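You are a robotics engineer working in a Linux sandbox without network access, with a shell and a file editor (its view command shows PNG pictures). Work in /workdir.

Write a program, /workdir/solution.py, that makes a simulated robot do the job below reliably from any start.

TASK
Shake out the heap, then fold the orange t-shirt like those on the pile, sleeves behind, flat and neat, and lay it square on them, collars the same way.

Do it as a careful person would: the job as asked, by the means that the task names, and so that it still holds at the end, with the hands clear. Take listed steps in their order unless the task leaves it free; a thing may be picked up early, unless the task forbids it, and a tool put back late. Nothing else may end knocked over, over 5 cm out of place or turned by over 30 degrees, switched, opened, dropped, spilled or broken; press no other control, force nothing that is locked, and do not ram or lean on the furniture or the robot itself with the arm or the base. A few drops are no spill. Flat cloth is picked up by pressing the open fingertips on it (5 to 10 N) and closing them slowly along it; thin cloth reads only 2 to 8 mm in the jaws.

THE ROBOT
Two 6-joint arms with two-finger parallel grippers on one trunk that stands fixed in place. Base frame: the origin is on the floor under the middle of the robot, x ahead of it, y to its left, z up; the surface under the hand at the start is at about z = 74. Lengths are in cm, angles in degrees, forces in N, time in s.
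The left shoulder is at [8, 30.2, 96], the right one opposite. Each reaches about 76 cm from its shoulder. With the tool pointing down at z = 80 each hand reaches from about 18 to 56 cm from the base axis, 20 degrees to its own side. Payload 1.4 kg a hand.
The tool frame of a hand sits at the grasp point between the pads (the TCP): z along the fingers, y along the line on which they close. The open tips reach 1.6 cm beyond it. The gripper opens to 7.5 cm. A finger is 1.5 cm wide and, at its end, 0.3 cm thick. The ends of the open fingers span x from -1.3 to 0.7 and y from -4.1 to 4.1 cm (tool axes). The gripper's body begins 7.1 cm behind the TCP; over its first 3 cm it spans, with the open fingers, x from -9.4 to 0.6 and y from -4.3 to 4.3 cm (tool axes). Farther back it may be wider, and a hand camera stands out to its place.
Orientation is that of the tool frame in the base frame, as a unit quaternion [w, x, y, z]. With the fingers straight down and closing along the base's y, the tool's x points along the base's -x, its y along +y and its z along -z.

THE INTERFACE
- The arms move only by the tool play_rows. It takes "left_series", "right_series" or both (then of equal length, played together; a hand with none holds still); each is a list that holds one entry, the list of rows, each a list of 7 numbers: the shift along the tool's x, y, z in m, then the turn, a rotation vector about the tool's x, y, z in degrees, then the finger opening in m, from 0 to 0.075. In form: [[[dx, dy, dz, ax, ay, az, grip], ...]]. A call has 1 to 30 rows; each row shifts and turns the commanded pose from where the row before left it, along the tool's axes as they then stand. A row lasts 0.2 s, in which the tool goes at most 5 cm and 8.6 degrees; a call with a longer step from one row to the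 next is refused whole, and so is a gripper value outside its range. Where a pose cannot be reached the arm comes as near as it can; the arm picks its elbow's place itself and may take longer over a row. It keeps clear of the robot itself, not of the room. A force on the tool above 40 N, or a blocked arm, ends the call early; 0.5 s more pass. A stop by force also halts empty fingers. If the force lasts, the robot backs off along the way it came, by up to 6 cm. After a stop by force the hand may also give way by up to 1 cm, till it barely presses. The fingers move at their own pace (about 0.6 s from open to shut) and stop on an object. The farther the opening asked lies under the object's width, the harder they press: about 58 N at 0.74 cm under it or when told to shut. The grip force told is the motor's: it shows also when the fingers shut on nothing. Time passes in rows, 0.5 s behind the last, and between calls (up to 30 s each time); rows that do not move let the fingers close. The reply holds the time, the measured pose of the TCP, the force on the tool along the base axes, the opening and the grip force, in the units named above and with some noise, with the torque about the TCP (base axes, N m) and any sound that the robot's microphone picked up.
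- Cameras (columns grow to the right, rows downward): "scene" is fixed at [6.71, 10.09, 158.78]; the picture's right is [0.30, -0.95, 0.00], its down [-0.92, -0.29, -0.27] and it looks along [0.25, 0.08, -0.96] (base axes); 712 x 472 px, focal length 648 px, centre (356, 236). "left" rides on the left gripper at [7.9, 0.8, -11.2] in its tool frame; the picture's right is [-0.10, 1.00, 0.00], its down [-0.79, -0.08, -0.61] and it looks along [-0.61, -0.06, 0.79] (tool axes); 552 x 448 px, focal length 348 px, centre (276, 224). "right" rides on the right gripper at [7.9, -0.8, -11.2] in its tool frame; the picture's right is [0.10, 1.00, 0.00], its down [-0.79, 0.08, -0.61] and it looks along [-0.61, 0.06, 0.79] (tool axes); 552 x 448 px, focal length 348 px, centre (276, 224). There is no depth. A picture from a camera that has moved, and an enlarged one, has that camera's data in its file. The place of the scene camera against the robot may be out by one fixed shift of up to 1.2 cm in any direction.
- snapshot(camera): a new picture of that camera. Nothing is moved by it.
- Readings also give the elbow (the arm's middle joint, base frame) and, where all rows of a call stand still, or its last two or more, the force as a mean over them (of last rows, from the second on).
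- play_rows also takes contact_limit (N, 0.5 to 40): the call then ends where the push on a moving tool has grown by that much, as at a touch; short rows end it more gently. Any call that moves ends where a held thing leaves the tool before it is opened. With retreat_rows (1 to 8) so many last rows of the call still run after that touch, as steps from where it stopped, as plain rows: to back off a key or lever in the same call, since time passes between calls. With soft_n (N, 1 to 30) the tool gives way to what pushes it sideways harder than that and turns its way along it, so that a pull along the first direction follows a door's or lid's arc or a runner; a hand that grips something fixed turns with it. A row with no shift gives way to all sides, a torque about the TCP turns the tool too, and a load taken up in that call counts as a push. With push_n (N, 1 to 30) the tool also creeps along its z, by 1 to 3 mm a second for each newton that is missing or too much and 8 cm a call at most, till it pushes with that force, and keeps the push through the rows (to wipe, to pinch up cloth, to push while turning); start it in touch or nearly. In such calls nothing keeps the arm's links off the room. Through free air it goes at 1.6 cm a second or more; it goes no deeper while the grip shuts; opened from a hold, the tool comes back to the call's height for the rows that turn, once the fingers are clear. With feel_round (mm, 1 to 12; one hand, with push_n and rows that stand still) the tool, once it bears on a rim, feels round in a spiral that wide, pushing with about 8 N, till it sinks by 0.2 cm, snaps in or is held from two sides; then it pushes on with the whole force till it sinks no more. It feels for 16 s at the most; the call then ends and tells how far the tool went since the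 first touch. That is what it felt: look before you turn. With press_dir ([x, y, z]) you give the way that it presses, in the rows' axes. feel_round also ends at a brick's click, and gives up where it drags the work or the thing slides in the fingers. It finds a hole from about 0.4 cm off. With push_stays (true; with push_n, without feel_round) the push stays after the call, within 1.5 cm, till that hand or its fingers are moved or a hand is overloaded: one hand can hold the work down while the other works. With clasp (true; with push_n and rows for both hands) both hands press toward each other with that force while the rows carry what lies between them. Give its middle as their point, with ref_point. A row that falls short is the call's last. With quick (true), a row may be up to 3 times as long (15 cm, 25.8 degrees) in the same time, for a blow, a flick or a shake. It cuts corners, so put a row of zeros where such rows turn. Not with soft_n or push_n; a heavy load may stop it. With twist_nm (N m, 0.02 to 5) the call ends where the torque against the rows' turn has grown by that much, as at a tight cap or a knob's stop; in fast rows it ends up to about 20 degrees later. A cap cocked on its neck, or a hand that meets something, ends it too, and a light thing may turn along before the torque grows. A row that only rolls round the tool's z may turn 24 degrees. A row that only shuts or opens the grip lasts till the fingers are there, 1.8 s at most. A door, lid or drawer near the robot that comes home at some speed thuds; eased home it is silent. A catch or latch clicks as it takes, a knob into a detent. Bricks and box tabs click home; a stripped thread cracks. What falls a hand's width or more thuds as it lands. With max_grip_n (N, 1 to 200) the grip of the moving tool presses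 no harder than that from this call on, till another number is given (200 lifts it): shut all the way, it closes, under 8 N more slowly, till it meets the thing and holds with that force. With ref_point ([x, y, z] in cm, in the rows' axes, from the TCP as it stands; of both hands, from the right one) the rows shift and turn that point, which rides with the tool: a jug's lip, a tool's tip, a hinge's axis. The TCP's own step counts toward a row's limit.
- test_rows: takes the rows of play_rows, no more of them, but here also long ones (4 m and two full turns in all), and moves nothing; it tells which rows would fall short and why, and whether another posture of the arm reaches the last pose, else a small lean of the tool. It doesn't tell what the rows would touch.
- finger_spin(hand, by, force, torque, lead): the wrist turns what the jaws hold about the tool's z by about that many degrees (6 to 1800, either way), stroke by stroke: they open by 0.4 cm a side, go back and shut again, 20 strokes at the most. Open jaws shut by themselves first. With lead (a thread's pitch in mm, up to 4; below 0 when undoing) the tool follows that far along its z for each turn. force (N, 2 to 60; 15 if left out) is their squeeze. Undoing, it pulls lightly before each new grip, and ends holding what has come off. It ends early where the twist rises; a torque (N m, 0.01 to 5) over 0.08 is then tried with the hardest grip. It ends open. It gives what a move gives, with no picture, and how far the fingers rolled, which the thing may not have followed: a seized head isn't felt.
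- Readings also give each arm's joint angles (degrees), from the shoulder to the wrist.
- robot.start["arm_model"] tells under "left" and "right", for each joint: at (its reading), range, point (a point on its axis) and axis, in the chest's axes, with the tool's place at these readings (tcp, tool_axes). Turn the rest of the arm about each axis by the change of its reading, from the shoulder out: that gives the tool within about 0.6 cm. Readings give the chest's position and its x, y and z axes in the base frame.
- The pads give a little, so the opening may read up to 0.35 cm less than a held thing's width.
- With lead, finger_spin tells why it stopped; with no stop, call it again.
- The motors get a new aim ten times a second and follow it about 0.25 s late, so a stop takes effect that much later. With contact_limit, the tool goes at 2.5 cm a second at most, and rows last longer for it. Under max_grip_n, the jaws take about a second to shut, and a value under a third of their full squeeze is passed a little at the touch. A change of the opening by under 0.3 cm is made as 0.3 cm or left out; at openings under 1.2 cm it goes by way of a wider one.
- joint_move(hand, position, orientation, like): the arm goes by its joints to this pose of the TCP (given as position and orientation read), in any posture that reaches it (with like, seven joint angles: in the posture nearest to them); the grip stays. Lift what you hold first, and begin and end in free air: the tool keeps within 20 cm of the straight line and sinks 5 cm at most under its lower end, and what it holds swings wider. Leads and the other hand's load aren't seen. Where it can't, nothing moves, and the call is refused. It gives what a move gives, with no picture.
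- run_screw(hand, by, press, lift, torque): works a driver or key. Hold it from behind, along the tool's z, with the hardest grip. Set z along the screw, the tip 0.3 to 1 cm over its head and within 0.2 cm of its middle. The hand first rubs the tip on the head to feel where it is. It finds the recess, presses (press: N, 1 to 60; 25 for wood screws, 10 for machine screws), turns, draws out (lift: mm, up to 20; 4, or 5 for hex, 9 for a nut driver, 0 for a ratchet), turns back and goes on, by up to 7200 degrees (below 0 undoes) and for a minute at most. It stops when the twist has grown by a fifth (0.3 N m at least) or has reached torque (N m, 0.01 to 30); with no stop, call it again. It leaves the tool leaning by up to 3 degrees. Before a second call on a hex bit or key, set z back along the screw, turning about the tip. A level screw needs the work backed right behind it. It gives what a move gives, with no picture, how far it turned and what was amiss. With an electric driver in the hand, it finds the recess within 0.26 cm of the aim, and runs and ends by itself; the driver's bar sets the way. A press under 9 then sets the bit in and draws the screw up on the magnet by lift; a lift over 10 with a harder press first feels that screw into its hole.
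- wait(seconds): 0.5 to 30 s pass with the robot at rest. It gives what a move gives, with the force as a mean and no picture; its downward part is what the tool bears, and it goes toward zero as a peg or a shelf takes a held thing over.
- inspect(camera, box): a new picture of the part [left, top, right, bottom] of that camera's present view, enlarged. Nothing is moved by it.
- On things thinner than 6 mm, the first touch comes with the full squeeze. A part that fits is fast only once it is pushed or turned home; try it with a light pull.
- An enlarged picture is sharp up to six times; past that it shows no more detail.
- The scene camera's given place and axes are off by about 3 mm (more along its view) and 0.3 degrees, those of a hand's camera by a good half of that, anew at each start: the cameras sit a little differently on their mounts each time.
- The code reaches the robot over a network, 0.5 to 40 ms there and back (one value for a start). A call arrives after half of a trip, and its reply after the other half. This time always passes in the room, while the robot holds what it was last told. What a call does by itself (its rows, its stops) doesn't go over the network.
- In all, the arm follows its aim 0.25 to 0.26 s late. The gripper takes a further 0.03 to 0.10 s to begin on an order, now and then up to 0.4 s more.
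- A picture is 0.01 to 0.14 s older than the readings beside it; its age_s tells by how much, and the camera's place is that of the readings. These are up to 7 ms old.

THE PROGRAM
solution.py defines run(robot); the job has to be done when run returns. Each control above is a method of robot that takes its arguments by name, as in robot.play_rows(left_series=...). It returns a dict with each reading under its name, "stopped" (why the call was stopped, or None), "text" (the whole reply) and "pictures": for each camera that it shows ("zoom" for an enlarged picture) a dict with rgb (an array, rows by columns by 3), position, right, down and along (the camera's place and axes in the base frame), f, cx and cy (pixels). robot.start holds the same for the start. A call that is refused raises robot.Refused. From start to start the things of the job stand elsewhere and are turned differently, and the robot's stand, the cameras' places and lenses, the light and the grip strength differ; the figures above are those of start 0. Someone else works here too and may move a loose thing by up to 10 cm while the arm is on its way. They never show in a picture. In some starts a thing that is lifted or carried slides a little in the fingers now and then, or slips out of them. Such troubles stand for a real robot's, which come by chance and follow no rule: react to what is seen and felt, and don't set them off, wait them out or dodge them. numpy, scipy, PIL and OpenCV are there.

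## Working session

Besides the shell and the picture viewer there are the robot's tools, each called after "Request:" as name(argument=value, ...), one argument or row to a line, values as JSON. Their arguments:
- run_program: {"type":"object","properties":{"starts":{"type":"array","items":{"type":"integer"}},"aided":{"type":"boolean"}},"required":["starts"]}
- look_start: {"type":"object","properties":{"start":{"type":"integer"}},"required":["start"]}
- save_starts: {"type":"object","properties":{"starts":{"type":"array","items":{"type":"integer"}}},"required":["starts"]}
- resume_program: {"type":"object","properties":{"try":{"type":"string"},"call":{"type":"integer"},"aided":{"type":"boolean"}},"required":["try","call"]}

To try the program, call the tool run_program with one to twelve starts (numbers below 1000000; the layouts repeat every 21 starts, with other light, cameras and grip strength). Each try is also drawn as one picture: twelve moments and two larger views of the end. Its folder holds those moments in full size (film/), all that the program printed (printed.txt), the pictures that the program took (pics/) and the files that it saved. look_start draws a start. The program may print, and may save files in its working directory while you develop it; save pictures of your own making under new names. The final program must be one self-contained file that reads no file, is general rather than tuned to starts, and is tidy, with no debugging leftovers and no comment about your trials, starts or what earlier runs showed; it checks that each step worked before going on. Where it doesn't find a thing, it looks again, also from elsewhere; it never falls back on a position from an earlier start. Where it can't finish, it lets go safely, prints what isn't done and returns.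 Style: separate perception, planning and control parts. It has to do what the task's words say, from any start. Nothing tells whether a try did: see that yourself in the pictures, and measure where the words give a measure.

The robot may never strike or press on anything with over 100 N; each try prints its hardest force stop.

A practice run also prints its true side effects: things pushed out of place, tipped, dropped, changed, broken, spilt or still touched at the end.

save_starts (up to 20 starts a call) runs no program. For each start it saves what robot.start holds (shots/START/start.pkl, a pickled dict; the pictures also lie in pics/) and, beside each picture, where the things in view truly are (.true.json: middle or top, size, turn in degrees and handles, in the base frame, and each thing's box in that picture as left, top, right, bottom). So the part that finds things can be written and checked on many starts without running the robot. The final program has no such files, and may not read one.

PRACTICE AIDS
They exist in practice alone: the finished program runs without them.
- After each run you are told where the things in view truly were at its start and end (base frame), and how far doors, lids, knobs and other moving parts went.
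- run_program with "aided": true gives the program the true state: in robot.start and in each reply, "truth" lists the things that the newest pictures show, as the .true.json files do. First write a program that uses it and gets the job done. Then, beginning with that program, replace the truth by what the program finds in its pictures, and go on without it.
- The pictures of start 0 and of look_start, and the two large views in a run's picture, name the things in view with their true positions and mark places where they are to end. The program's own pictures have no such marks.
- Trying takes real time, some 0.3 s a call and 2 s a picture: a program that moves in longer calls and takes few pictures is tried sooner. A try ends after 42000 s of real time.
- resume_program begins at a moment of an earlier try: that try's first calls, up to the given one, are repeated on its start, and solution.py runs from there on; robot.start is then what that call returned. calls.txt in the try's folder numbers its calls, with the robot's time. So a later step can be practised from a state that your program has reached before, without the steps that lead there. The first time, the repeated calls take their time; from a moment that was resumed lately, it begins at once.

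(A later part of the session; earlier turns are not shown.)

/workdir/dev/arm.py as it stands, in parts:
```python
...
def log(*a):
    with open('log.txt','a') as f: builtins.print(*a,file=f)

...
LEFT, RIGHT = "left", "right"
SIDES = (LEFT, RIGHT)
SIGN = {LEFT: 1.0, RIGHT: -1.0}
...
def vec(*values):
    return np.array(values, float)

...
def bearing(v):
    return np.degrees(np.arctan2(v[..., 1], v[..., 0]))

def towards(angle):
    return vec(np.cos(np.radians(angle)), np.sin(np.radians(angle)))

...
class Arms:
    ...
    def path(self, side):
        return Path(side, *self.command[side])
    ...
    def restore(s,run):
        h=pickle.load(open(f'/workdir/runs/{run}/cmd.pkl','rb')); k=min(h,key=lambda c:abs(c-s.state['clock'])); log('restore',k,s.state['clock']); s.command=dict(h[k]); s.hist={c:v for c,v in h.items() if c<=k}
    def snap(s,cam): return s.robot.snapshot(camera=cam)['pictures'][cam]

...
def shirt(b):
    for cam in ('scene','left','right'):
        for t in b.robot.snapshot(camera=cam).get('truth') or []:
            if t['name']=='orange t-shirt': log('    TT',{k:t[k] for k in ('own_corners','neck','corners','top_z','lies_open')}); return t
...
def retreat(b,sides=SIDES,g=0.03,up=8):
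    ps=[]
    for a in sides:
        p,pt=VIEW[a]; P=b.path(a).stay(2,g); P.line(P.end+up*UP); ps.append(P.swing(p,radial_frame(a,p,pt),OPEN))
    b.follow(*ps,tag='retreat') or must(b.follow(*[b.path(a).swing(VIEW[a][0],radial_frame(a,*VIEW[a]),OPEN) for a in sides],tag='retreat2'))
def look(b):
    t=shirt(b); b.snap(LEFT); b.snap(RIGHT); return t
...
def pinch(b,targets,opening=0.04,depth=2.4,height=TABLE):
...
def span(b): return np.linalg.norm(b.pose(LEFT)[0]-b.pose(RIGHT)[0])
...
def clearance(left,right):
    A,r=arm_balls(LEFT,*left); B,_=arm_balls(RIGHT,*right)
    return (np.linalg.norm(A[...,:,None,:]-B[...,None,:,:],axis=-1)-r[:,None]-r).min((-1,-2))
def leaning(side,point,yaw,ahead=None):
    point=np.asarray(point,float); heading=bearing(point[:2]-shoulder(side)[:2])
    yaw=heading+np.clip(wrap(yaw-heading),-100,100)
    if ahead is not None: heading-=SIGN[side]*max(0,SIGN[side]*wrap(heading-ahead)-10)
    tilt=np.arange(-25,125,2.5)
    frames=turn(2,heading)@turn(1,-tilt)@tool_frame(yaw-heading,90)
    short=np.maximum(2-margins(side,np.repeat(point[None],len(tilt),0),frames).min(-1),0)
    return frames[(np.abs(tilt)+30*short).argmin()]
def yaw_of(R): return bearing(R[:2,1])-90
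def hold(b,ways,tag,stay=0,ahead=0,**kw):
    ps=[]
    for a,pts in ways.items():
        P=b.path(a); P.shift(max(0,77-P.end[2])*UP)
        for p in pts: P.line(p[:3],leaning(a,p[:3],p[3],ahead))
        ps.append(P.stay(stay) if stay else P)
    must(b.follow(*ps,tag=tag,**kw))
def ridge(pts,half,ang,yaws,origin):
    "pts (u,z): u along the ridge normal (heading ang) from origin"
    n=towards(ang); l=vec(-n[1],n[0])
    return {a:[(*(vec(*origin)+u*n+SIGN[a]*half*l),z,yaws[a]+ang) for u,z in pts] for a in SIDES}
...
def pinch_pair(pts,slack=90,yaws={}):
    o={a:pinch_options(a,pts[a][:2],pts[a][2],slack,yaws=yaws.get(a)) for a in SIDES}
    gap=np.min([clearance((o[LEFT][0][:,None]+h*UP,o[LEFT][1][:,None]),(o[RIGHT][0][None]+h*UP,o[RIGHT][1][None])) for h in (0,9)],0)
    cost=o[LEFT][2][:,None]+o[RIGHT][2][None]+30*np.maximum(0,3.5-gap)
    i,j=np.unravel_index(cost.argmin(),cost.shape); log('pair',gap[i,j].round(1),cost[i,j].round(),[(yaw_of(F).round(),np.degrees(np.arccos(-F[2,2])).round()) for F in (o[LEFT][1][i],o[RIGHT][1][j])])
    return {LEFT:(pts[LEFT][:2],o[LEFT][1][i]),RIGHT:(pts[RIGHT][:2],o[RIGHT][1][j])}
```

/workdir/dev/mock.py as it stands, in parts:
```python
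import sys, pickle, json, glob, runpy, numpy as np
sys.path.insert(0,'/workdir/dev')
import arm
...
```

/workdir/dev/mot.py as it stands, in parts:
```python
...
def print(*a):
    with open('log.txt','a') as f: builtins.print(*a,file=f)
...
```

```bash
cd /workdir && cat dev/arm.py
```

```text
import time, pickle, builtins, os
import numpy as np
from scipy.spatial.transform import Rotation
np.set_printoptions(suppress=True)
def log(*a):
    with open('log.txt','a') as f: builtins.print(*a,file=f)

# ---------------------------------------------------------------- geometry
LEFT, RIGHT = "left", "right"
SIDES = (LEFT, RIGHT)
SIGN = {LEFT: 1.0, RIGHT: -1.0}
TABLE = 74.0
OPEN = 0.075
TIP = 1.6
UP = np.array([0.0, 0.0, 1.0])
JOINT_RANGE = np.array([[-148, 173], [-88, 118], [2, 175], [-88, 88], [2, 178], [-118, 118]], float)
UPPER_ARM, FOREARM, WRIST_LINK = 26.4, np.hypot(24.5, 6.0), 7.4
FOREARM_BEND = np.degrees(np.arctan2(6.0, 24.5))
WRIST_TO_TCP = np.array([4.4, 0.0, 16.63])
LEVEL_TOOL = np.array([[0, 0, 1], [0, 1, 0], [-1, 0, 0]], float)
HAND_HULL = np.array([[7.9, 0, -11.2, 3.2], [0, 3.8, 1, 1], [0, -3.8, 1, 1], [-1, 3.8, -7, 1.8], [-1, -3.8, -7, 1.8],
                      [-8, 3.5, -8, 1.8], [-8, -3.5, -8, 1.8], [-4.4, 0, -14, 3.8]])

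def vec(*values):
    return np.array(values, float)

def wrap(angle):
    return (angle + 180) % 360 - 180

def unit(v):
    return v / np.maximum(np.linalg.norm(v, axis=-1, keepdims=True), 1e-9)

def bearing(v):
    return np.degrees(np.arctan2(v[..., 1], v[..., 0]))

def towards(angle):
    return vec(np.cos(np.radians(angle)), np.sin(np.radians(angle)))

def turn(axis, angle):
    a = np.radians(np.asarray(angle, float))
    i, j = (axis + 1) % 3, (axis + 2) % 3
    m = np.zeros(a.shape + (3, 3))
    m[..., axis, axis] = 1
    m[..., i, i] = m[..., j, j] = np.cos(a)
    m[..., j, i], m[..., i, j] = np.sin(a), -np.sin(a)
    return m

def angle_between(a, b):
    return np.degrees(np.arccos(np.clip(((a * b).sum((-1, -2)) - 1) / 2, -1, 1)))

def tool_frame(yaw, pitch, roll=0.0):
    return turn(2, yaw) @ turn(1, pitch) @ LEVEL_TOOL @ turn(2, roll)

def shoulder(side):
    return vec(6.0, 30.0 * SIGN[side], 96.0)

def radial_frame(side, point, pitch, roll=0.0):
    return tool_frame(bearing(np.asarray(point)[..., :2] - shoulder(side)[:2]), pitch, roll)

def arm_chain(side, q):
    s = -SIGN[side]
    yaw = turn(2, s * q[..., 0])
    root = shoulder(side) + yaw @ vec(2, 0, 0)
    elbow = root + yaw @ turn(1, q[..., 1]) @ vec(0, 0, UPPER_ARM)
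    wrist = elbow + yaw @ turn(1, q[..., 1] + q[..., 2] - 90) @ vec(24.5, 0, 6)
    link = yaw @ turn(1, q[..., 1] + q[..., 2] + q[..., 3] - 90)
    hand = wrist + link @ vec(WRIST_LINK, 0, 0)
    frame = link @ turn(2, -s * (q[..., 4] - 90)) @ turn(0, s * q[..., 5]) @ LEVEL_TOOL
    return np.stack([root, elbow, wrist, hand, hand + frame @ WRIST_TO_TCP], -2), frame

def solve_arm(side, point, frame):
    s = -SIGN[side]
    hand = point - frame @ WRIST_TO_TCP - shoulder(side)
    yaw = bearing(hand)
    m = turn(2, -yaw) @ frame @ LEVEL_TOOL.T
    pitch = np.degrees(np.arctan2(-m[..., 2, 0], m[..., 0, 0]))
    swing = np.degrees(np.arcsin(np.clip(m[..., 1, 0], -1, 1)))
    m = turn(2, -swing) @ turn(1, -pitch) @ m
    roll = np.degrees(np.arctan2(m[..., 2, 1], m[..., 1, 1]))
    out = np.hypot(hand[..., 0], hand[..., 1]) - 2 - WRIST_LINK * np.cos(np.radians(pitch))
    high = hand[..., 2] + WRIST_LINK * np.sin(np.radians(pitch))
    span = np.maximum(np.hypot(out, high), 1e-6)
    lift = np.degrees(np.arccos(np.clip((UPPER_ARM ** 2 + span ** 2 - FOREARM ** 2) / (2 * UPPER_ARM * span), -1, 1)))
    inner = np.degrees(np.arccos(np.clip((UPPER_ARM ** 2 + FOREARM ** 2 - span ** 2) / (2 * UPPER_ARM * FOREARM), -1, 1)))
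    q2, q3 = np.degrees(np.arctan2(out, high)) - lift, 180 - inner + FOREARM_BEND
    q = np.stack([s * yaw, q2, q3, wrap(pitch - (q2 + q3 - 90)), 90 - s * swing, s * roll], -1)
    return q, UPPER_ARM + FOREARM - span

def margins(side, point, frame):
    q, slack = solve_arm(side, point, frame)
    hull = point[..., None, :] + HAND_HULL[:, :3] @ np.swapaxes(frame, -1, -2)
    radius = HAND_HULL[:, 3]
    beyond = np.abs(hull - vec(0, 0, 80.5)) - vec(16.5, 45, 2.5)
    plate = np.linalg.norm(np.maximum(beyond, 0), axis=-1) + np.minimum(beyond.max(-1), 0) - radius
    off = hull - shoulder(side)
    off[..., 2] = np.maximum(off[..., 2] - 2, 0)
    post = np.linalg.norm(off, axis=-1) - radius - 6.5
    chain, _ = arm_chain(side, q)
    root, bone = chain[..., :1, :], chain[..., 1:2, :] - chain[..., :1, :]
    along = np.clip(((hull - root) * bone).sum(-1, keepdims=True) / UPPER_ARM ** 2, 0, 1)
    upper = np.linalg.norm(hull - root - along * bone, axis=-1) - radius - 4.5
    table = (hull[..., 2] - radius - TABLE)[..., [0, 3, 4, 5, 6, 7]] + vec(0.8, 0, 0, 0, 0, 0)
    gaps = np.stack([slack - 0.7, plate.min(-1) - 0.5, post.min(-1) - 0.5, upper.min(-1) - 0.5, table.min(-1) - 0.3], -1)
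    return np.concatenate([np.minimum(q - JOINT_RANGE[:, 0], JOINT_RANGE[:, 1] - q) - 4, 3 * gaps], -1)

def reachable(side, point, frame):
    return margins(side, point, frame).min(-1) > -0.5

def fit_frames(side, points, frames):
    nudges = np.stack([turn(axis, 1.0) for axis in range(3)])
    for _ in range(30):
        now = margins(side, points, frames)
        short = np.maximum(-now, 0)
        if short.max() < 0.2:
            break
        slope = margins(side, points[:, None], nudges @ frames[:, None]) - now[:, None]
        slope = np.clip(slope, -4, 4) * (short > 0)[:, None]
        step = np.linalg.solve(slope @ np.swapaxes(slope, 1, 2) + 0.01 * np.eye(3), slope @ short[..., None])[..., 0]
        step *= np.minimum(1, 8 / np.maximum(np.linalg.norm(step, axis=1, keepdims=True), 1e-9))
        frames = Rotation.from_rotvec(step, degrees=True).as_matrix() @ frames
    return frames

def fit_frame(side, point, frame):
    return fit_frames(side, np.asarray(point, float)[None], frame[None])[0]

def pinch_frame(side, spot, closing, slack=90, height=TABLE):
    heading = bearing(np.asarray(spot)[:2] - shoulder(side)[:2])
    twist, flip, pitch = (g.ravel() for g in np.meshgrid(np.arange(-slack, slack + 1, 5), (90, -90), np.arange(45, 116, 5)))
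    yaw = closing + twist + flip
    frames = tool_frame(yaw, pitch)
    points = vec(spot[0], spot[1], height) - frames[:, :, 2] * TIP
    good = reachable(side, points - UP, frames) & reachable(side, points + 5 * UP, frames)
    cost = np.abs(twist) + 0.6 * np.abs(pitch - 90) + 0.1 * np.abs(wrap(yaw - heading)) + 1e6 * ~good
    return frames[cost.argmin()] if good.any() else None

# ---------------------------------------------------------------- control
class Path:
    STEPS = 24
    def __init__(self, side, point, frame, grip):
        self.side = side
        self.points, self.frames, self.grips, self.dwell = point[None], frame[None], vec(grip), vec(0)
    def _extend(self, points, frames, grip, dwell=0.0, fit=True):
        grips = np.full(self.STEPS, self.grips[-1] if grip is None else grip)
        self.points = np.concatenate([self.points, points])
        self.frames = np.concatenate([self.frames, fit_frames(self.side, points, frames) if fit else frames])
        self.grips = np.concatenate([self.grips, grips])
        self.dwell = np.concatenate([self.dwell, np.full(self.STEPS, dwell / self.STEPS)])
        return self
    @property
    def end(self): return self.points[-1]
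    def line(self, point, frame=None, grip=None, rows=0):
        point = np.asarray(point, float)
        part = np.linspace(0, 1, self.STEPS + 1)[1:, None]
        start = self.frames[-1]
        frame = fit_frame(self.side, point, start if frame is None else frame)
        spin = Rotation.from_matrix(start.T @ frame).as_rotvec()
        return self._extend(self.end + part * (point - self.end), start @ Rotation.from_rotvec(part * spin).as_matrix(), grip, rows)
    def swing(self, point, frame, grip=None):
        point = np.asarray(point, float)
        part = np.linspace(0, 1, self.STEPS + 1)[1:, None]
        first, _ = solve_arm(self.side, self.end, self.frames[-1])
        last, _ = solve_arm(self.side, point, fit_frame(self.side, point, frame))
        chain, frames = arm_chain(self.side, first + part * (last - first))
        return self._extend(chain[:, -1] + (1 - part) * (self.end - arm_chain(self.side, first)[0][-1]), frames, grip)
    def shift(self, step, rows=0, grip=None):
        part = np.linspace(0, 1, self.STEPS + 1)[1:, None]
        return self._extend(self.end + part * step, np.repeat(self.frames[-1:], self.STEPS, 0), grip, rows, False)
    def stay(self, rows, grip=None):
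        return self.shift((0 if grip is None else 0.15) * rows * UP, rows, grip)

class Arms:
    def __init__(self, robot):
        self.robot, self.state = robot, robot.start
        self.command = {side: (*self.pose(side), OPEN) for side in SIDES}
        self.t=time.time(); self.hist={}
    def pose(self, side):
        w, x, y, z = self.state[side + "_orientation"]
        return np.array(self.state[side + "_position"]), Rotation.from_quat([x, y, z, w]).as_matrix()
    def gap(self, side):
        return self.state[side + "_finger_gap"]
    def path(self, side):
        return Path(side, *self.command[side])
    def follow(self, *paths, speed=4.6, tag='', **options):
        count = max(len(p.points) for p in paths)
        effort = np.zeros(count)
        for p in paths:
            steps = np.maximum(np.linalg.norm(np.diff(p.points, axis=0), axis=1) / speed,
                               angle_between(p.frames[1:], p.frames[:-1]) / (23 if options.get('quick') else 8))
            effort[1:len(p.points)] = np.maximum(effort[1:len(p.points)], np.maximum(steps, p.dwell[1:]))
        clock = np.cumsum(effort + 1e-6)
        rows = max(1, int(np.ceil(clock[-1] - 0.02)))
        at = np.interp(np.linspace(clock[0], clock[-1], rows + 1)[1:], clock, np.arange(count))
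        poses = {}
        for p in paths:
            index = np.minimum(at, len(p.points) - 1)
            low = np.minimum(index.astype(int), len(p.points) - 2)
            part = (index - low)[:, None]
            spin = Rotation.from_matrix(np.swapaxes(p.frames[low], 1, 2) @ p.frames[low + 1]).as_rotvec()
            poses[p.side] = list(zip(p.points[low] + part * (p.points[low + 1] - p.points[low]),
                                     p.frames[low] @ Rotation.from_rotvec(part * spin).as_matrix(),
                                     p.grips[np.round(index).astype(int)]))
        return self.play(poses, tag, **options)
    def play(self, poses, tag='', **options):
        for first in range(0, len(next(iter(poses.values()))), 30):
            series = {}
            for side, steps in poses.items():
                rows = []
                for point, frame, grip in steps[first:first + 30]:
                    before, axes, _ = self.command[side]
                    m=margins(side,point,frame)
                    if m.min()<-3.5 and point[2]>76: log('WARN reach',tag,side,np.round(point,1),m.argmin(),round(m.min(),1))
                    rows.append([*map(float, axes.T @ (point - before) / 100),
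                                 *map(float, Rotation.from_matrix(axes.T @ frame).as_rotvec(degrees=True)), round(float(grip), 4)])
                    self.command[side] = (point, frame, grip)
                series[side + "_series"] = [rows]
            cl=min(clearance(*[(poses[a][k] if a in poses else self.command[a])[:2] for a in SIDES]) for k in range(first,first+len(rows)))
            if cl<2: log('WARN clearance',tag,round(cl,1))
            self.state = self.robot.play_rows(**series, **options); self.note(tag,poses)
            short = self.state["stopped"] or "out of reach" in self.state["text"]
            if short:
                for side in poses:
                    self.command[side] = (*self.pose(side), self.command[side][2])
            self.save()
            if short: return False
        return True
    # dev
    def note(s,tag,sides=SIDES):
        r=s.state; out=f"[{tag}] real {time.time()-s.t:.0f} clock {r['clock']}"
        for a in sides:
            p,R=s.pose(a); out+=f" | {a[0]} {np.round(p,1)} e{np.round(p-s.command[a][0],1)} {angle_between(R,s.command[a][1]):.0f}d F{r[a+'_wrist_force']} gap {s.gap(a)}"
        for l in r['text'].split('\n'):
            if l and not (l.startswith(('left_','right_','chest','clock')) or 'joints allow' in l): out+='\n    ! '+l
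        for t in r.get('truth') or []:
            if t['name']=='orange t-shirt': out+=f"\n    T {t['own_corners']} neck {t['neck']} open {t['lies_open']}"
        log(out); s.t=time.time()
    def save(s): s.hist[s.state['clock']]=dict(s.command); pickle.dump(s.hist,open('cmd.pkl','wb'))
    def restore(s,run):
        h=pickle.load(open(f'/workdir/runs/{run}/cmd.pkl','rb')); k=min(h,key=lambda c:abs(c-s.state['clock'])); log('restore',k,s.state['clock']); s.command=dict(h[k]); s.hist={c:v for c,v in h.items() if c<=k}
    def snap(s,cam): return s.robot.snapshot(camera=cam)['pictures'][cam]

def ticket(n):
    for k in range(n):
        try: os.close(os.open(f'/workdir/tmp/tk/{k}',os.O_CREAT|os.O_EXCL)); return k
        except FileExistsError: pass
    return 0
def shirt(b):
    for cam in ('scene','left','right'):
        for t in b.robot.snapshot(camera=cam).get('truth') or []:
            if t['name']=='orange t-shirt': log('    TT',{k:t[k] for k in ('own_corners','neck','corners','top_z','lies_open')}); return t
VIEW={LEFT:(vec(30,42,110),70),RIGHT:(vec(33,-16,110),68)}
def retreat(b,sides=SIDES,g=0.03,up=8):
    ps=[]
    for a in sides:
        p,pt=VIEW[a]; P=b.path(a).stay(2,g); P.line(P.end+up*UP); ps.append(P.swing(p,radial_frame(a,p,pt),OPEN))
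    b.follow(*ps,tag='retreat') or must(b.follow(*[b.path(a).swing(VIEW[a][0],radial_frame(a,*VIEW[a]),OPEN) for a in sides],tag='retreat2'))
def look(b):
    t=shirt(b); b.snap(LEFT); b.snap(RIGHT); return t
def resync(b,sides=SIDES):
    for a in sides: b.command[a]=(*b.pose(a),b.command[a][2])
def must(ok):
    if not ok: raise SystemExit('move cut short')
def pinch(b,targets,opening=0.04,depth=2.4,height=TABLE):
    tip={a:vec(xy[0],xy[1],height)-R[:,2]*TIP for a,(xy,R) in targets.items()}
    best=None
    for late in ((None,LEFT,RIGHT) if len(targets)>1 else (None,)):
        ps={}
        for a in targets:
            P=b.path(a)
            if late==a: P.stay(0)
            P.swing(tip[a]+9*UP,targets[a][1],opening)
            if late not in (None,a): P.stay(0)
            ps[a]=P.line(tip[a]+2.5*UP,targets[a][1])
        gap=clearance(*[(ps[a].points,ps[a].frames) for a in SIDES]).min() if len(ps)>1 else 9
        if best is None or gap>best[0]: best=(gap,ps)
        if gap>2.5: break
    must(b.follow(*best[1].values(),tag='hover'))
    fix={a:(tip[a]-b.pose(a)[0])*[.7,.7,0] for a in targets}
    deep={a:np.interp(np.linalg.norm((tip[a]-shoulder(a))[:2]),[25,45,55,63],[2,2.7,3.6,5])+.7*max(0,b.pose(a)[0][2]-b.command[a][0][2]) for a in targets}
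    if not b.follow(*[b.path(a).shift(fix[a]-1.2*UP,1).shift(-(deep[a]+1.3)*UP,4).stay(1).stay(3,0) for a in targets],tag='pinch'):
        must(b.follow(*[b.path(a).shift(-depth*UP,2,opening).stay(2,0) for a in targets],tag='pinch2'))
def grab(b,pts,slack=90,**kw):
    tg={a:(p[:2],pinch_frame(a,p[:2],p[2],slack)) for a,p in pts.items()}
    for a,v in tg.items():
        if v[1] is None: log('NO FRAME',a,v[0])
    tg={a:v for a,v in tg.items() if v[1] is not None}
    if tg: pinch(b,tg,**kw)
    return tg
def hang_pitch(z): return np.interp(z,[90,105,120,135,150],[90,70,45,10,-20])
def carry(b,ways,tag,keep=False,stay=0,**kw):
    "ways: side -> list of points; keep: keep the orientation, else turn with the arm"
    ps=[]
    for a,pts in ways.items():
        P=b.path(a); p0,R0,_=b.command[a]
        P.shift(max(0,77-p0[2])*UP); roll=solve_arm(a,p0,R0)[0][5]*-SIGN[a]
        for p in pts:
            p=np.array(p,float); P.line(p,R0 if keep else radial_frame(a,p,hang_pitch(p[2]),roll))
        ps.append(P.stay(stay) if stay else P)
    must(b.follow(*ps,tag=tag,**kw))
def moves(b,ways,frames,tag,stay=0,**kw):
    ps=[]
    for a,pts in ways.items():
        P=b.path(a); P.shift(max(0,77-P.end[2])*UP)
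        for p in pts: P.line(p[:3],turn(2,p[3] if len(p)>3 else 0)@frames[a])
        ps.append(P.stay(stay) if stay else P)
    must(b.follow(*ps,tag=tag,**kw))
def span(b): return np.linalg.norm(b.pose(LEFT)[0]-b.pose(RIGHT)[0])
HAND_BALLS=np.array([[9,0,-12.5,1],[0,5,-.8,1],[0,-5,-.8,1],[-.5,5,-7.6,1],[-.5,-5,-7.6,1],[-9.7,3.9,-6.1,1.1],[-9.7,-3.9,-6.1,1.1],[-4.4,0,-11,2],[-4.4,0,-16,3.4],[3,0,-11,.5]])
def arm_balls(side,point,frame):
    q,_=solve_arm(side,point,frame); ch,_=arm_chain(side,q)
    link=turn(2,-SIGN[side]*q[...,0])@turn(1,q[...,1]+q[...,2]+q[...,3]-90)
    t=np.linspace(0,1,5)[:,None]
    C=[point[...,None,:]+HAND_BALLS[:,:3]@np.swapaxes(frame,-1,-2),(ch[...,2,:]+link@vec(7.9,0,6.7))[...,None,:],
       ch[...,1:2,:]+t*(ch[...,2:3,:]-ch[...,1:2,:]),ch[...,0:1,:]+t[:4]*(ch[...,1:2,:]-ch[...,0:1,:])]
    return np.concatenate(C,-2),np.concatenate([HAND_BALLS[:,3],[3.5,6.2,5,4,3.5,5.1,5,5,5,5]])
def clearance(left,right):
    A,r=arm_balls(LEFT,*left); B,_=arm_balls(RIGHT,*right)
    return (np.linalg.norm(A[...,:,None,:]-B[...,None,:,:],axis=-1)-r[:,None]-r).min((-1,-2))
def leaning(side,point,yaw,ahead=None):
    point=np.asarray(point,float); heading=bearing(point[:2]-shoulder(side)[:2])
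    yaw=heading+np.clip(wrap(yaw-heading),-100,100)
    if ahead is not None: heading-=SIGN[side]*max(0,SIGN[side]*wrap(heading-ahead)-10)
    tilt=np.arange(-25,125,2.5)
    frames=turn(2,heading)@turn(1,-tilt)@tool_frame(yaw-heading,90)
    short=np.maximum(2-margins(side,np.repeat(point[None],len(tilt),0),frames).min(-1),0)
    return frames[(np.abs(tilt)+30*short).argmin()]
def yaw_of(R): return bearing(R[:2,1])-90
def hold(b,ways,tag,stay=0,ahead=0,**kw):
    ps=[]
    for a,pts in ways.items():
        P=b.path(a); P.shift(max(0,77-P.end[2])*UP)
        for p in pts: P.line(p[:3],leaning(a,p[:3],p[3],ahead))
        ps.append(P.stay(stay) if stay else P)
    must(b.follow(*ps,tag=tag,**kw))
def ridge(pts,half,ang,yaws,origin):
    "pts (u,z): u along the ridge normal (heading ang) from origin"
    n=towards(ang); l=vec(-n[1],n[0])
    return {a:[(*(vec(*origin)+u*n+SIGN[a]*half*l),z,yaws[a]+ang) for u,z in pts] for a in SIDES}
import cv2
def quick_mask(pic,z=75,s=4):
    xs=np.arange(10,85,1/s); ys=np.arange(-70,65,1/s); X,Y=np.meshgrid(xs,ys,indexing='ij')
    P=np.stack([X,Y,np.full_like(X,z)],-1)-np.array(pic['position']); d=P@np.array(pic['along'])
    u=pic['cx']+pic['f']*(P@np.array(pic['right']))/d-.5; v=pic['cy']+pic['f']*(P@np.array(pic['down']))/d-.5
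    im=cv2.GaussianBlur(pic['rgb'].astype('f4'),(0,0),1)+2
    r=cv2.remap(np.log(im[...,0]/im[...,1]),u.astype('f4'),v.astype('f4'),cv2.INTER_LINEAR)
    m=(r>.41).astype('u1'); return m,X,Y
def blob(pic,near,z=75):
    m,X,Y=quick_mask(pic,z); m=cv2.morphologyEx(m,cv2.MORPH_OPEN,np.ones((3,3),'u1')); n,lab=cv2.connectedComponents(m)
    d=np.where(m>0,np.hypot(X-near[0],Y-near[1]),1e9); k=lab.ravel()[d.argmin()]
    return np.stack([X[lab==k],Y[lab==k]],1)
def pinch_options(side,spot,closing,slack=90,height=TABLE,yaws=None):
    heading=bearing(np.asarray(spot)[:2]-shoulder(side)[:2])
    yaw,pitch=(g.ravel() for g in np.meshgrid(heading+np.arange(-115,116,10),np.arange(45,121,7.5)))
    twist=np.abs(wrap(2*(yaw-closing-90))/2)
    frames=tool_frame(yaw,pitch); points=vec(spot[0],spot[1],height)-frames[:,:,2]*TIP
    good=reachable(side,points-UP,frames)&reachable(side,points+5*UP,frames)&(twist<=slack+5)
    cost=twist+.6*np.abs(pitch-90)+.1*np.abs(wrap(yaw-heading))
    if yaws is not None: cost+=np.maximum(0,np.abs(wrap(yaw-yaws[0]))-yaws[1])
    k=np.flatnonzero(good); k=k[np.argsort(cost[k])][:90]
    return points[k],frames[k],cost[k]
def pinch_pair(pts,slack=90,yaws={}):
    o={a:pinch_options(a,pts[a][:2],pts[a][2],slack,yaws=yaws.get(a)) for a in SIDES}
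    gap=np.min([clearance((o[LEFT][0][:,None]+h*UP,o[LEFT][1][:,None]),(o[RIGHT][0][None]+h*UP,o[RIGHT][1][None])) for h in (0,9)],0)
    cost=o[LEFT][2][:,None]+o[RIGHT][2][None]+30*np.maximum(0,3.5-gap)
    i,j=np.unravel_index(cost.argmin(),cost.shape); log('pair',gap[i,j].round(1),cost[i,j].round(),[(yaw_of(F).round(),np.degrees(np.arccos(-F[2,2])).round()) for F in (o[LEFT][1][i],o[RIGHT][1][j])])
    return {LEFT:(pts[LEFT][:2],o[LEFT][1][i]),RIGHT:(pts[RIGHT][:2],o[RIGHT][1][j])}
```

```bash
cd /workdir
cat runs/017_start13/calls.txt | tail -22; tail -12 runs/017_start13/log.txt; ls runs/017_start13/pics | tail; cat dev/top.py
```

```text
18 28.8 s play_rows
19 31.9 s play_rows
20 31.9 s snapshot
21 38.3 s play_rows
22 41.1 s play_rows
23 41.1 s snapshot
24 41.1 s snapshot
25 41.1 s snapshot
26 44.6 s play_rows
27 47.0 s play_rows
28 47.0 s snapshot
29 47.1 s snapshot
30 52.2 s play_rows
31 52.2 s snapshot
32 52.2 s snapshot
33 52.2 s snapshot
34 58.8 s play_rows
35 58.8 s snapshot
36 63.0 s play_rows
37 63.0 s snapshot
38 63.0 s snapshot
39 63.0 s snapshot
[hover] real 7 clock 44.6 | r [55.   4.6 79.7] e[-0.3 -0.1  1.8] 1d F[-3.3, -2.7, 1.8] gap 3.97 | l [28.4  4.8 79. ] e[-0.  -0.   0.9] 1d F[-0.1, 0.5, 0.6] gap 3.97
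    T [[23.1, 39.7, 77.6], [27.4, -2.1, 74.3], [43.1, 0.2, 74.1], [48.7, 43.7, 74.1]] neck [56.7, 19.5, 75.2] open 0.47
[pinch] real 29 clock 47.0 | r [56.4  5.7 76.9] e[1.  0.9 3.7] 4d F[-3.1, -3.4, 5.0] gap 0.17 | l [28.7  4.2 76. ] e[ 0.3 -0.6  2.6] 2d F[-2.2, 3.3, 14.2] gap 0.49
    T [[21.2, 39.2, 76.0], [27.0, -1.6, 75.1], [43.2, 0.2, 74.3], [48.6, 43.7, 74.1]] neck [57.7, 19.7, 75.3] open 0.48
[liftAC] real 54 clock 52.2 | l [ 35.4  49.6 126.9] e[-0.6 -0.4 -1.1] 4d F[1.0, 0.9, 5.1] gap 0.25 | r [ 35.5  -9.7 128.7] e[-0.5  0.3  0.7] 2d F[0.4, -0.1, -2.2] gap 0.17
    T [[30.9, 48.9, 87.3], [32.7, 49.8, 120.6], [34.2, 0.4, 108.7], [40.7, 4.0, 74.1]] neck [36.7, -10.4, 108.8] open 0.15
    TT {'own_corners': [[30.9, 48.9, 87.3], [32.7, 49.8, 120.6], [34.2, 0.4, 108.7], [40.7, 4.0, 74.1]], 'neck': [36.7, -10.4, 108.8], 'corners': [[36.8, -13.0, 116.6], [38.0, -12.4, 101.1], [37.4, 50.5, 128.3], [30.9, 49.4, 90.0]], 'top_z': 128.3, 'lies_open': 0.15}
[layAC] real 52 clock 58.8 | l [26.2 49.5 77.4] e[-0.3 -0.7  0.4] 3d F[1.0, -1.2, 0.8] gap 0.25 | r [26.7 -9.3 78. ] e[0.2 0.9 1. ] 2d F[1.8, -0.6, 1.9] gap 0.17
    T [[39.4, 48.6, 74.2], [30.4, 52.0, 74.2], [41.5, -1.0, 76.5], [40.3, 4.9, 74.1]] neck [42.9, -13.5, 74.3] open 0.49
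[retreat] real 11 clock 63.0 | l [ 29.8  52.3 104.2] e[-0.2  0.3 -0.8] 2d F[0.8, -0.7, -2.4] gap 7.5 | r [ 29.7 -21.5 104.9] e[-0.3  0.5 -0.1] 3d F[-0.5, 1.0, -1.7] gap 7.5
    T [[39.4, 48.5, 74.2], [31.2, 52.3, 74.2], [41.6, -1.0, 76.5], [40.3, 4.9, 74.1]] neck [43.1, -13.6, 74.2] open 0.5
    TT {'own_corners': [[39.4, 48.5, 74.2], [31.2, 52.3, 74.2], [41.6, -1.0, 76.5], [40.3, 4.9, 74.1]], 'neck': [43.1, -13.6, 74.2], 'corners': [[25.7, -9.6, 74.9], [48.8, -14.4, 74.7], [49.7, 54.1, 75.3], [25.3, 51.9, 75.3]], 'top_z': 77.8, 'lies_open': 0.5}
042_right.json
042_right.png
045_scene.json
045_scene.png
047_scene.json
047_scene.png
048_left.json
048_left.png
049_right.json
049_right.png
import sys,json,numpy as np,cv2
sys.path.insert(0,'/workdir/tmp')
from rect import topview,grid
def load(f):
    j=json.load(open(f[:-4]+'.json')); j['rgb']=cv2.imread(f)[...,::-1]; return j
if __name__=='__main__':
    z=float(sys.argv[1]); kw=dict(x0=12,x1=80,y0=-50,y1=60,s=8); ims=[]
    for f in sys.argv[2:]:
        im=grid(topview(load(f),z,**kw),**kw); cv2.putText(im,f[-14:],(60,20),0,.6,(255,255,255),1); ims.append(im)
    if len(ims)%2 and len(ims)>1: ims.append(ims[0]*0)
    M=ims[0] if len(ims)==1 else np.vstack([np.hstack(ims[k:k+2]) for k in range(0,len(ims),2)])
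    cv2.imwrite('/workdir/tmp/m.png',M[...,::-1])
```

```bash
cd /workdir && python dev/top.py 75 runs/017_start13/pics/047_scene.png
```

```text
(no output)
```

View /workdir/tmp/m.png

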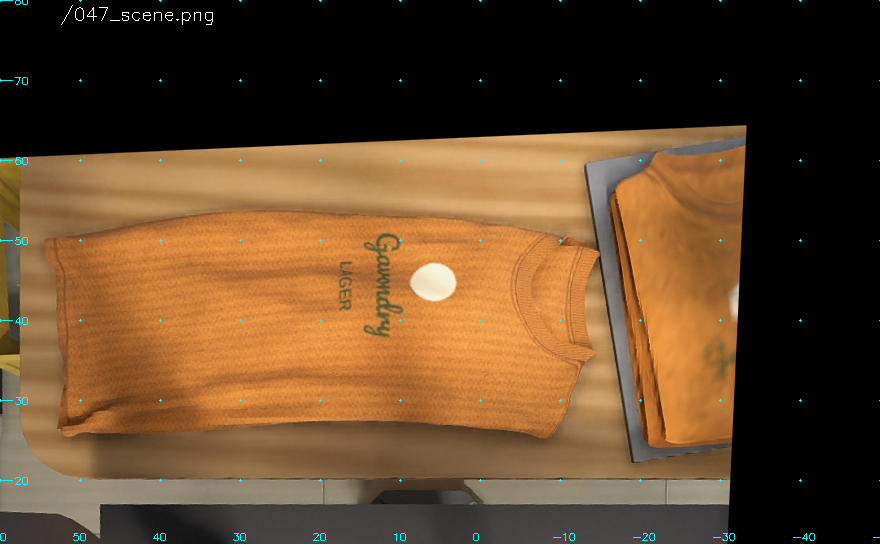

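```bash
cd /workdir && cat > solution.py <<'E'
import sys; sys.path.insert(0,'/workdir/dev')
from arm import *
import arm
L,R=LEFT,RIGHT
def run(robot):
    try: go(robot)
    except SystemExit as e: log('ABORT',e)
def go(robot):
    b=Arms(robot); b.restore('017_start13')
    arm.VIEW={L:(vec(30,52,105),72),R:(vec(30,-22,105),72)}
    near=vec(28.4,23.7); far=vec(51.8,23.7); ca=-90
    tg=pinch_pair({R:(*near,ca+90),L:(*far,ca+90)},yaws={L:(-45,90),R:(-45,90)}); pinch(b,tg,opening=.05); b.snap(L); b.snap(R)
    y0={a:yaw_of(tg[a][1]) for a in SIDES}; log('yaws',y0)
    half=np.linalg.norm(far-near)/2+.7; mid=(near+far)/2
    for_=lambda z,d,c:{a:[(*(c+SIGN[a]*half*towards(ca+90+d)),z,y0[a]+d)] for a in SIDES}
    W={a:[] for a in SIDES}
    for z,d,c in ((82,0,mid),(100,15,mid+vec(0,-5)),(113,30,mid+vec(0,-10)),(116,55,vec(42,12)),(116,-ca,vec(45,12))):
        for a in SIDES: W[a]+=for_(z,d,c)[a]
    hold(b,W,'liftK',stay=4,speed=3,ahead=None); log('span',span(b)); shirt(b); b.snap(L); b.snap(R)
    Y={a:y0[a]-ca for a in SIDES}
    hold(b,ridge([(60,116)],half,0,Y,(0,12)),'outK',stay=3,speed=2,ahead=None); shirt(b)
    hold(b,ridge([(60,112),(57,106),(27,79),(25,77.5)],half,0,Y,(0,12)),'layK',speed=2.5,ahead=None)
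    retreat(b); t=look(b)
E
cat dev/dry.sh; cat dev/mock.py | head -70; bash dev/dry.sh 13 2>&1 | tail -20
```

```text
#!/bin/bash
mkdir -p /workdir/tmp/dry; cd /workdir/tmp/dry; rm -f log.txt; python3 /workdir/dev/mock.py "$@" 2>&1 | tail -8; grep WARN log.txt | head -12; grep clock log.txt | tail -1
import sys, pickle, json, glob, runpy, numpy as np
sys.path.insert(0,'/workdir/dev')
import arm
from arm import *
class Refused(Exception): pass
class Mock:
    Refused=Refused
    def __init__(s,i):
        s.start=pickle.load(open(f'/workdir/shots/{i}/start.pkl','rb'))
        s.truth=json.load(open(f'/workdir/shots/{i}/pics/000_scene.true.json'))['things']; s.start['truth']=s.truth; s.clock=0
        if os.environ.get('TRUTH'): s.truth[0].update(eval(os.environ['TRUTH']))
        init=arm.Arms.__init__
        def hook(arms,robot): init(arms,robot); s.arms=arms
        arm.Arms.__init__=hook
    def reply(s):
        r=dict(s.start); r['pictures']={}; r['text']=''; r['clock']=round(s.clock,1)
        for a,(p,R,g) in s.arms.command.items():
            q=Rotation.from_matrix(R).as_quat(); r[a+'_position']=list(p); r[a+'_orientation']=[q[3],*q[:3]]; r[a+'_finger_gap']=max(g*100,0.6)
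        return r
    def play_rows(s,left_series=None,right_series=None,quick=False,**kw):
        for a,ser in (('left',left_series),('right',right_series)):
            if ser is None: continue
            rows=ser[0]; assert 1<=len(rows)<=30; k=3 if quick else 1
            for i,row in enumerate(rows):
                if np.linalg.norm(row[:3])>.05*k+1e-9 or np.linalg.norm(row[3:6])>8.6*k or not 0<=row[6]<=.075: raise Refused(f'{a} {i} {row}')
        s.clock+=.2*len(rows)+.5
        return s.reply()
    def joint_move(s,**kw): s.clock+=2; return s.reply()
    def wait(s,seconds): s.clock+=seconds; return s.reply()
    def snapshot(s,camera):
        if camera=='scene' and os.environ.get('PIC'):
            from top import load
            return {'pictures':{camera:load('/workdir/'+os.environ['PIC'])},'truth':s.truth}
        return {'pictures':{camera:s.start['pictures'][camera]},'truth':s.truth}
    def inspect(s,camera,box): return {'pictures':{'zoom':s.start['pictures'][camera]},'truth':s.truth}
if __name__=='__main__':
    runpy.run_path('/workdir/solution.py')['run'](Mock(int(sys.argv[1])))
WARN clearance liftK -4.7
[retreat] real 0 clock 25.0 | l [ 30.  52. 105.] e[0. 0. 0.] 0d F[-0.2, 0.7, 0.5] gap 7.5 | r [ 30. -22. 105.] e[0. 0. 0.] 0d F[-0.1, 0.0, 0.4] gap 7.5
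```

```bash
cd /workdir && cat tmp/dry/log.txt | cut -c1-200 | head; cat > tmp/k.py <<'E'
import sys; sys.path.insert(0,'/workdir/dev')
from arm import *
L,R=LEFT,RIGHT
half=12.4
for z,d,c in ((82,0,(40,23.7)),(100,15,(40,18)),(113,30,(40,13)),(116,55,(42,12)),(116,90,(45,12)),(116,90,(60,12)),(78,90,(25,12))):
    p={a:vec(*(vec(*c)+SIGN[a]*half*towards(d)),z) for a in SIDES}
    print(z,d)
    ys=range(-120,61,30)
    for yl in ys: print('  L',yl,[int(clearance((p[L],leaning(L,p[L],yl+d)),(p[R],leaning(R,p[R],yr+d)))) for yr in ys])
E
python tmp/k.py
```

```text
restore 31.9 0.0
pair 3.6 97.0 [(np.float64(-83.0), np.float64(23.0)), (np.float64(82.0), np.float64(38.0))]
[hover] real 0 clock 3.9 | l [51.7 24.3 78. ] e[0. 0. 0.] 0d F[-0.2, 0.7, 0.5] gap 5.0 | r [28.3 22.7 77.8] e[0. 0. 0.] 0d F[-0.1, 0.0, 0.4] gap 5.0
    T [[21.8, 26.9, 74.2], [25.0, 25.0, 74.1], [22.0, 18.7, 77.0], [22.1, 20.0, 74.4]] neck [37.4, 20.5, 81.9] open 0.12
[pinch] real 0 clock 6.2 | l [51.7 24.3 73.1] e[0. 0. 0.] 0d F[-0.2, 0.7, 0.5] gap 0.6 | r [28.3 22.7 71.7] e[0. 0. 0.] 0d F[-0.1, 0.0, 0.4] gap 0.6
    T [[21.8, 26.9, 74.2], [25.0, 25.0, 74.1], [22.0, 18.7, 77.0], [22.1, 20.0, 74.4]] neck [37.4, 20.5, 81.9] open 0.12
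yaws {'left': np.float64(-82.83214595422206), 'right': np.float64(82.35741065619987)}
WARN clearance liftK -4.7
[liftK] real 0 clock 12.5 | l [ 45.   24.4 116. ] e[0. 0. 0.] 0d F[-0.2, 0.7, 0.5] gap 0.6 | r [ 45.   -0.4 116. ] e[0. 0. 0.] 0d F[-0.1, 0.0, 0.4] gap 0.6
    T [[21.8, 26.9, 74.2], [25.0, 25.0, 74.1], [22.0, 18.7, 77.0], [22.1, 20.0, 74.4]] neck [37.4, 20.5, 81.9] open 0.12
82 0
  L -120 [-1, 1, 1, 0, 0, 0, 0]
  L -90 [-2, 0, 0, 0, 0, 0, 0]
  L -60 [-2, 0, 0, -1, -1, -1, -1]
  L -30 [-3, 0, 0, 0, -1, -3, -3]
  L 0 [-3, 0, 0, -1, -2, -3, -3]
  L 30 [-3, 0, 0, 0, 0, -1, -2]
  L 60 [-1, 2, 2, 2, 2, 1, 0]
100 15
  L -120 [0, 0, 0, 0, 0, -2, -3]
  L -90 [1, 1, 1, 0, 0, -1, -3]
  L -60 [1, 1, 1, 1, 0, -1, -2]
  L -30 [3, 3, 3, 2, 1, 0, -1]
  L 0 [3, 3, 3, 3, 2, 1, 0]
  L 30 [5, 5, 5, 4, 3, 2, 1]
  L 60 [5, 5, 5, 5, 4, 2, 1]
113 30
  L -120 [8, 8, 8, 7, 6, 4, 5]
  L -90 [9, 9, 9, 8, 7, 5, 5]
  L -60 [11, 11, 11, 10, 9, 6, 6]
  L -30 [9, 9, 9, 10, 10, 7, 7]
  L 0 [6, 6, 6, 7, 6, 6, 7]
  L 30 [8, 8, 8, 4, 5, 4, 7]
  L 60 [11, 11, 9, 6, 8, 7, 9]
116 55
  L -120 [9, 9, 10, 9, 10, 10, 10]
  L -90 [13, 12, 12, 12, 12, 12, 12]
  L -60 [13, 13, 13, 13, 14, 13, 13]
  L -30 [13, 12, 11, 12, 11, 11, 10]
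  L 0 [10, 9, 9, 9, 8, 8, 7]
  L 30 [11, 10, 11, 8, 9, 7, 9]
  L 60 [11, 11, 11, 8, 9, 8, 10]
116 90
  L -120 [13, 12, 12, 10, 10, 10, 11]
  L -90 [15, 13, 14, 12, 12, 11, 11]
  L -60 [15, 14, 15, 13, 13, 12, 13]
  L -30 [16, 15, 15, 11, 9, 9, 9]
  L 0 [15, 14, 12, 9, 9, 8, 9]
  L 30 [15, 14, 12, 9, 9, 8, 9]
  L 60 [15, 14, 12, 9, 9, 8, 9]
116 90
  L -120 [13, 13, 13, 10, 11, 10, 10]
  L -90 [15, 14, 14, 13, 12, 11, 11]
  L -60 [16, 14, 15, 14, 13, 12, 13]
  L -30 [16, 15, 15, 11, 9, 10, 9]
  L 0 [15, 14, 13, 9, 9, 8, 8]
  L 30 [15, 14, 13, 9, 9, 8, 8]
  L 60 [15, 14, 13, 9, 9, 8, 8]
78 90
  L -120 [10, 8, 6, 4, 5, 6, 8]
  L -90 [13, 11, 8, 7, 7, 7, 9]
  L -60 [13, 13, 10, 8, 9, 9, 9]
  L -30 [10, 11, 11, 8, 6, 5, 5]
  L 0 [11, 10, 8, 5, 3, 2, 3]
  L 30 [11, 10, 8, 5, 3, 2, 3]
  L 60 [11, 10, 8, 5, 3, 2, 3]
```

```bash
cd /workdir && cat > solution.py <<'E'
import sys; sys.path.insert(0,'/workdir/dev')
from arm import *
import arm
L,R=LEFT,RIGHT
def run(robot):
    try: go(robot)
    except SystemExit as e: log('ABORT',e)
def go(robot):
    b=Arms(robot); b.restore('017_start13')
    arm.VIEW={L:(vec(30,52,105),72),R:(vec(30,-22,105),72)}
    near=vec(28.4,20.7); far=vec(51.8,26.2); ca=bearing(far-near)-90
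    tg=pinch_pair({R:(*near,ca+90),L:(*far,ca+90)},yaws={L:(-60,40),R:(-60,40)}); pinch(b,tg,opening=.05); b.snap(L); b.snap(R)
    y0={a:yaw_of(tg[a][1]) for a in SIDES}; log('yaws',y0)
    half=np.linalg.norm(far-near)/2+.7; mid=(near+far)/2
    for_=lambda z,d,c:{a:[(*(c+SIGN[a]*half*towards(ca+90+d)),z,y0[a]+d)] for a in SIDES}
    W={a:[] for a in SIDES}
    for z,d,c in ((82,3,mid),(100,15,mid+vec(0,-5)),(113,30,mid+vec(0,-10)),(116,55,vec(42,12)),(116,-ca,vec(45,12))):
        for a in SIDES: W[a]+=for_(z,d,c)[a]
    hold(b,W,'liftK',stay=4,speed=3,ahead=None); log('span',span(b)); shirt(b); b.snap(L); b.snap(R)
    Y={a:y0[a]-ca for a in SIDES}
    hold(b,ridge([(60,116)],half,0,Y,(0,12)),'outK',stay=3,speed=2,ahead=None); shirt(b)
    hold(b,ridge([(60,112),(57,106),(27,79),(25,77.5)],half,0,Y,(0,12)),'layK',speed=2.5,ahead=None)
    retreat(b); t=look(b)
E
bash dev/dry.sh 13 2>&1 | tail -20; grep -E "pair|yaws" tmp/dry/log.txt
```

```text
[retreat] real 0 clock 23.8 | l [ 30.  52. 105.] e[0. 0. 0.] 0d F[-0.2, 0.7, 0.5] gap 7.5 | r [ 30. -22. 105.] e[0. 0. 0.] 0d F[-0.1, 0.0, 0.4] gap 7.5
pair 4.6 63.0 [(np.float64(-80.0), np.float64(0.0)), (np.float64(-49.0), np.float64(23.0))]
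yaws {'left': np.float64(-79.74293486852936), 'right': np.float64(-48.83654131993016)}
```

Request:
resume_program(
  try="017_start13",
  call=39,
  aided=true,
)

```text
start 13: the program ran to its end; ended at 87 s after 15 calls; force stops 0; side effects: none; picture: runs/023_start13/film.png
truly, at the start (base frame, cm): orange t-shirt middle [31.6, 22.6, 78.6], its own corners (two of the hem, then the upper outer ends) [[21.8, 26.9, 74.2], [25.0, 25.0, 74.1], [22.0, 18.7, 77.0], [22.1, 20.0, 74.4]], the middle of its top edge [37.4, 20.5, 81.9], 12% lying open; folded orange t-shirt middle [43.3, -32.0, 77.9], turned -79.0 degrees; folded orange t-shirt middle [42.6, -31.5, 76.0], turned -82.0 degrees; shirt board middle [43.1, -31.8, 74.5], turned -81.0 degrees
truly, at the end (base frame, cm): orange t-shirt middle [42.7, 12.2, 75.8], its own corners (two of the hem, then the upper outer ends) [[49.5, 25.9, 74.4], [52.9, 0.9, 74.2], [47.6, 4.4, 76.2], [56.1, 27.4, 74.1]], the middle of its top edge [59.8, 3.1, 74.3], 37% lying open; folded orange t-shirt middle [43.3, -32.0, 77.9], turned -79.0 degrees; folded orange t-shirt middle [42.6, -31.5, 76.0], turned -82.0 degrees; shirt board middle [43.1, -31.8, 74.5], turned -81.0 degrees
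truly, parts that move: left curtain slides from 0 (shut) to 806 (open) mm: 644.6 at the start, 644.6 to 644.6 on the way, 644.6 at the end
```

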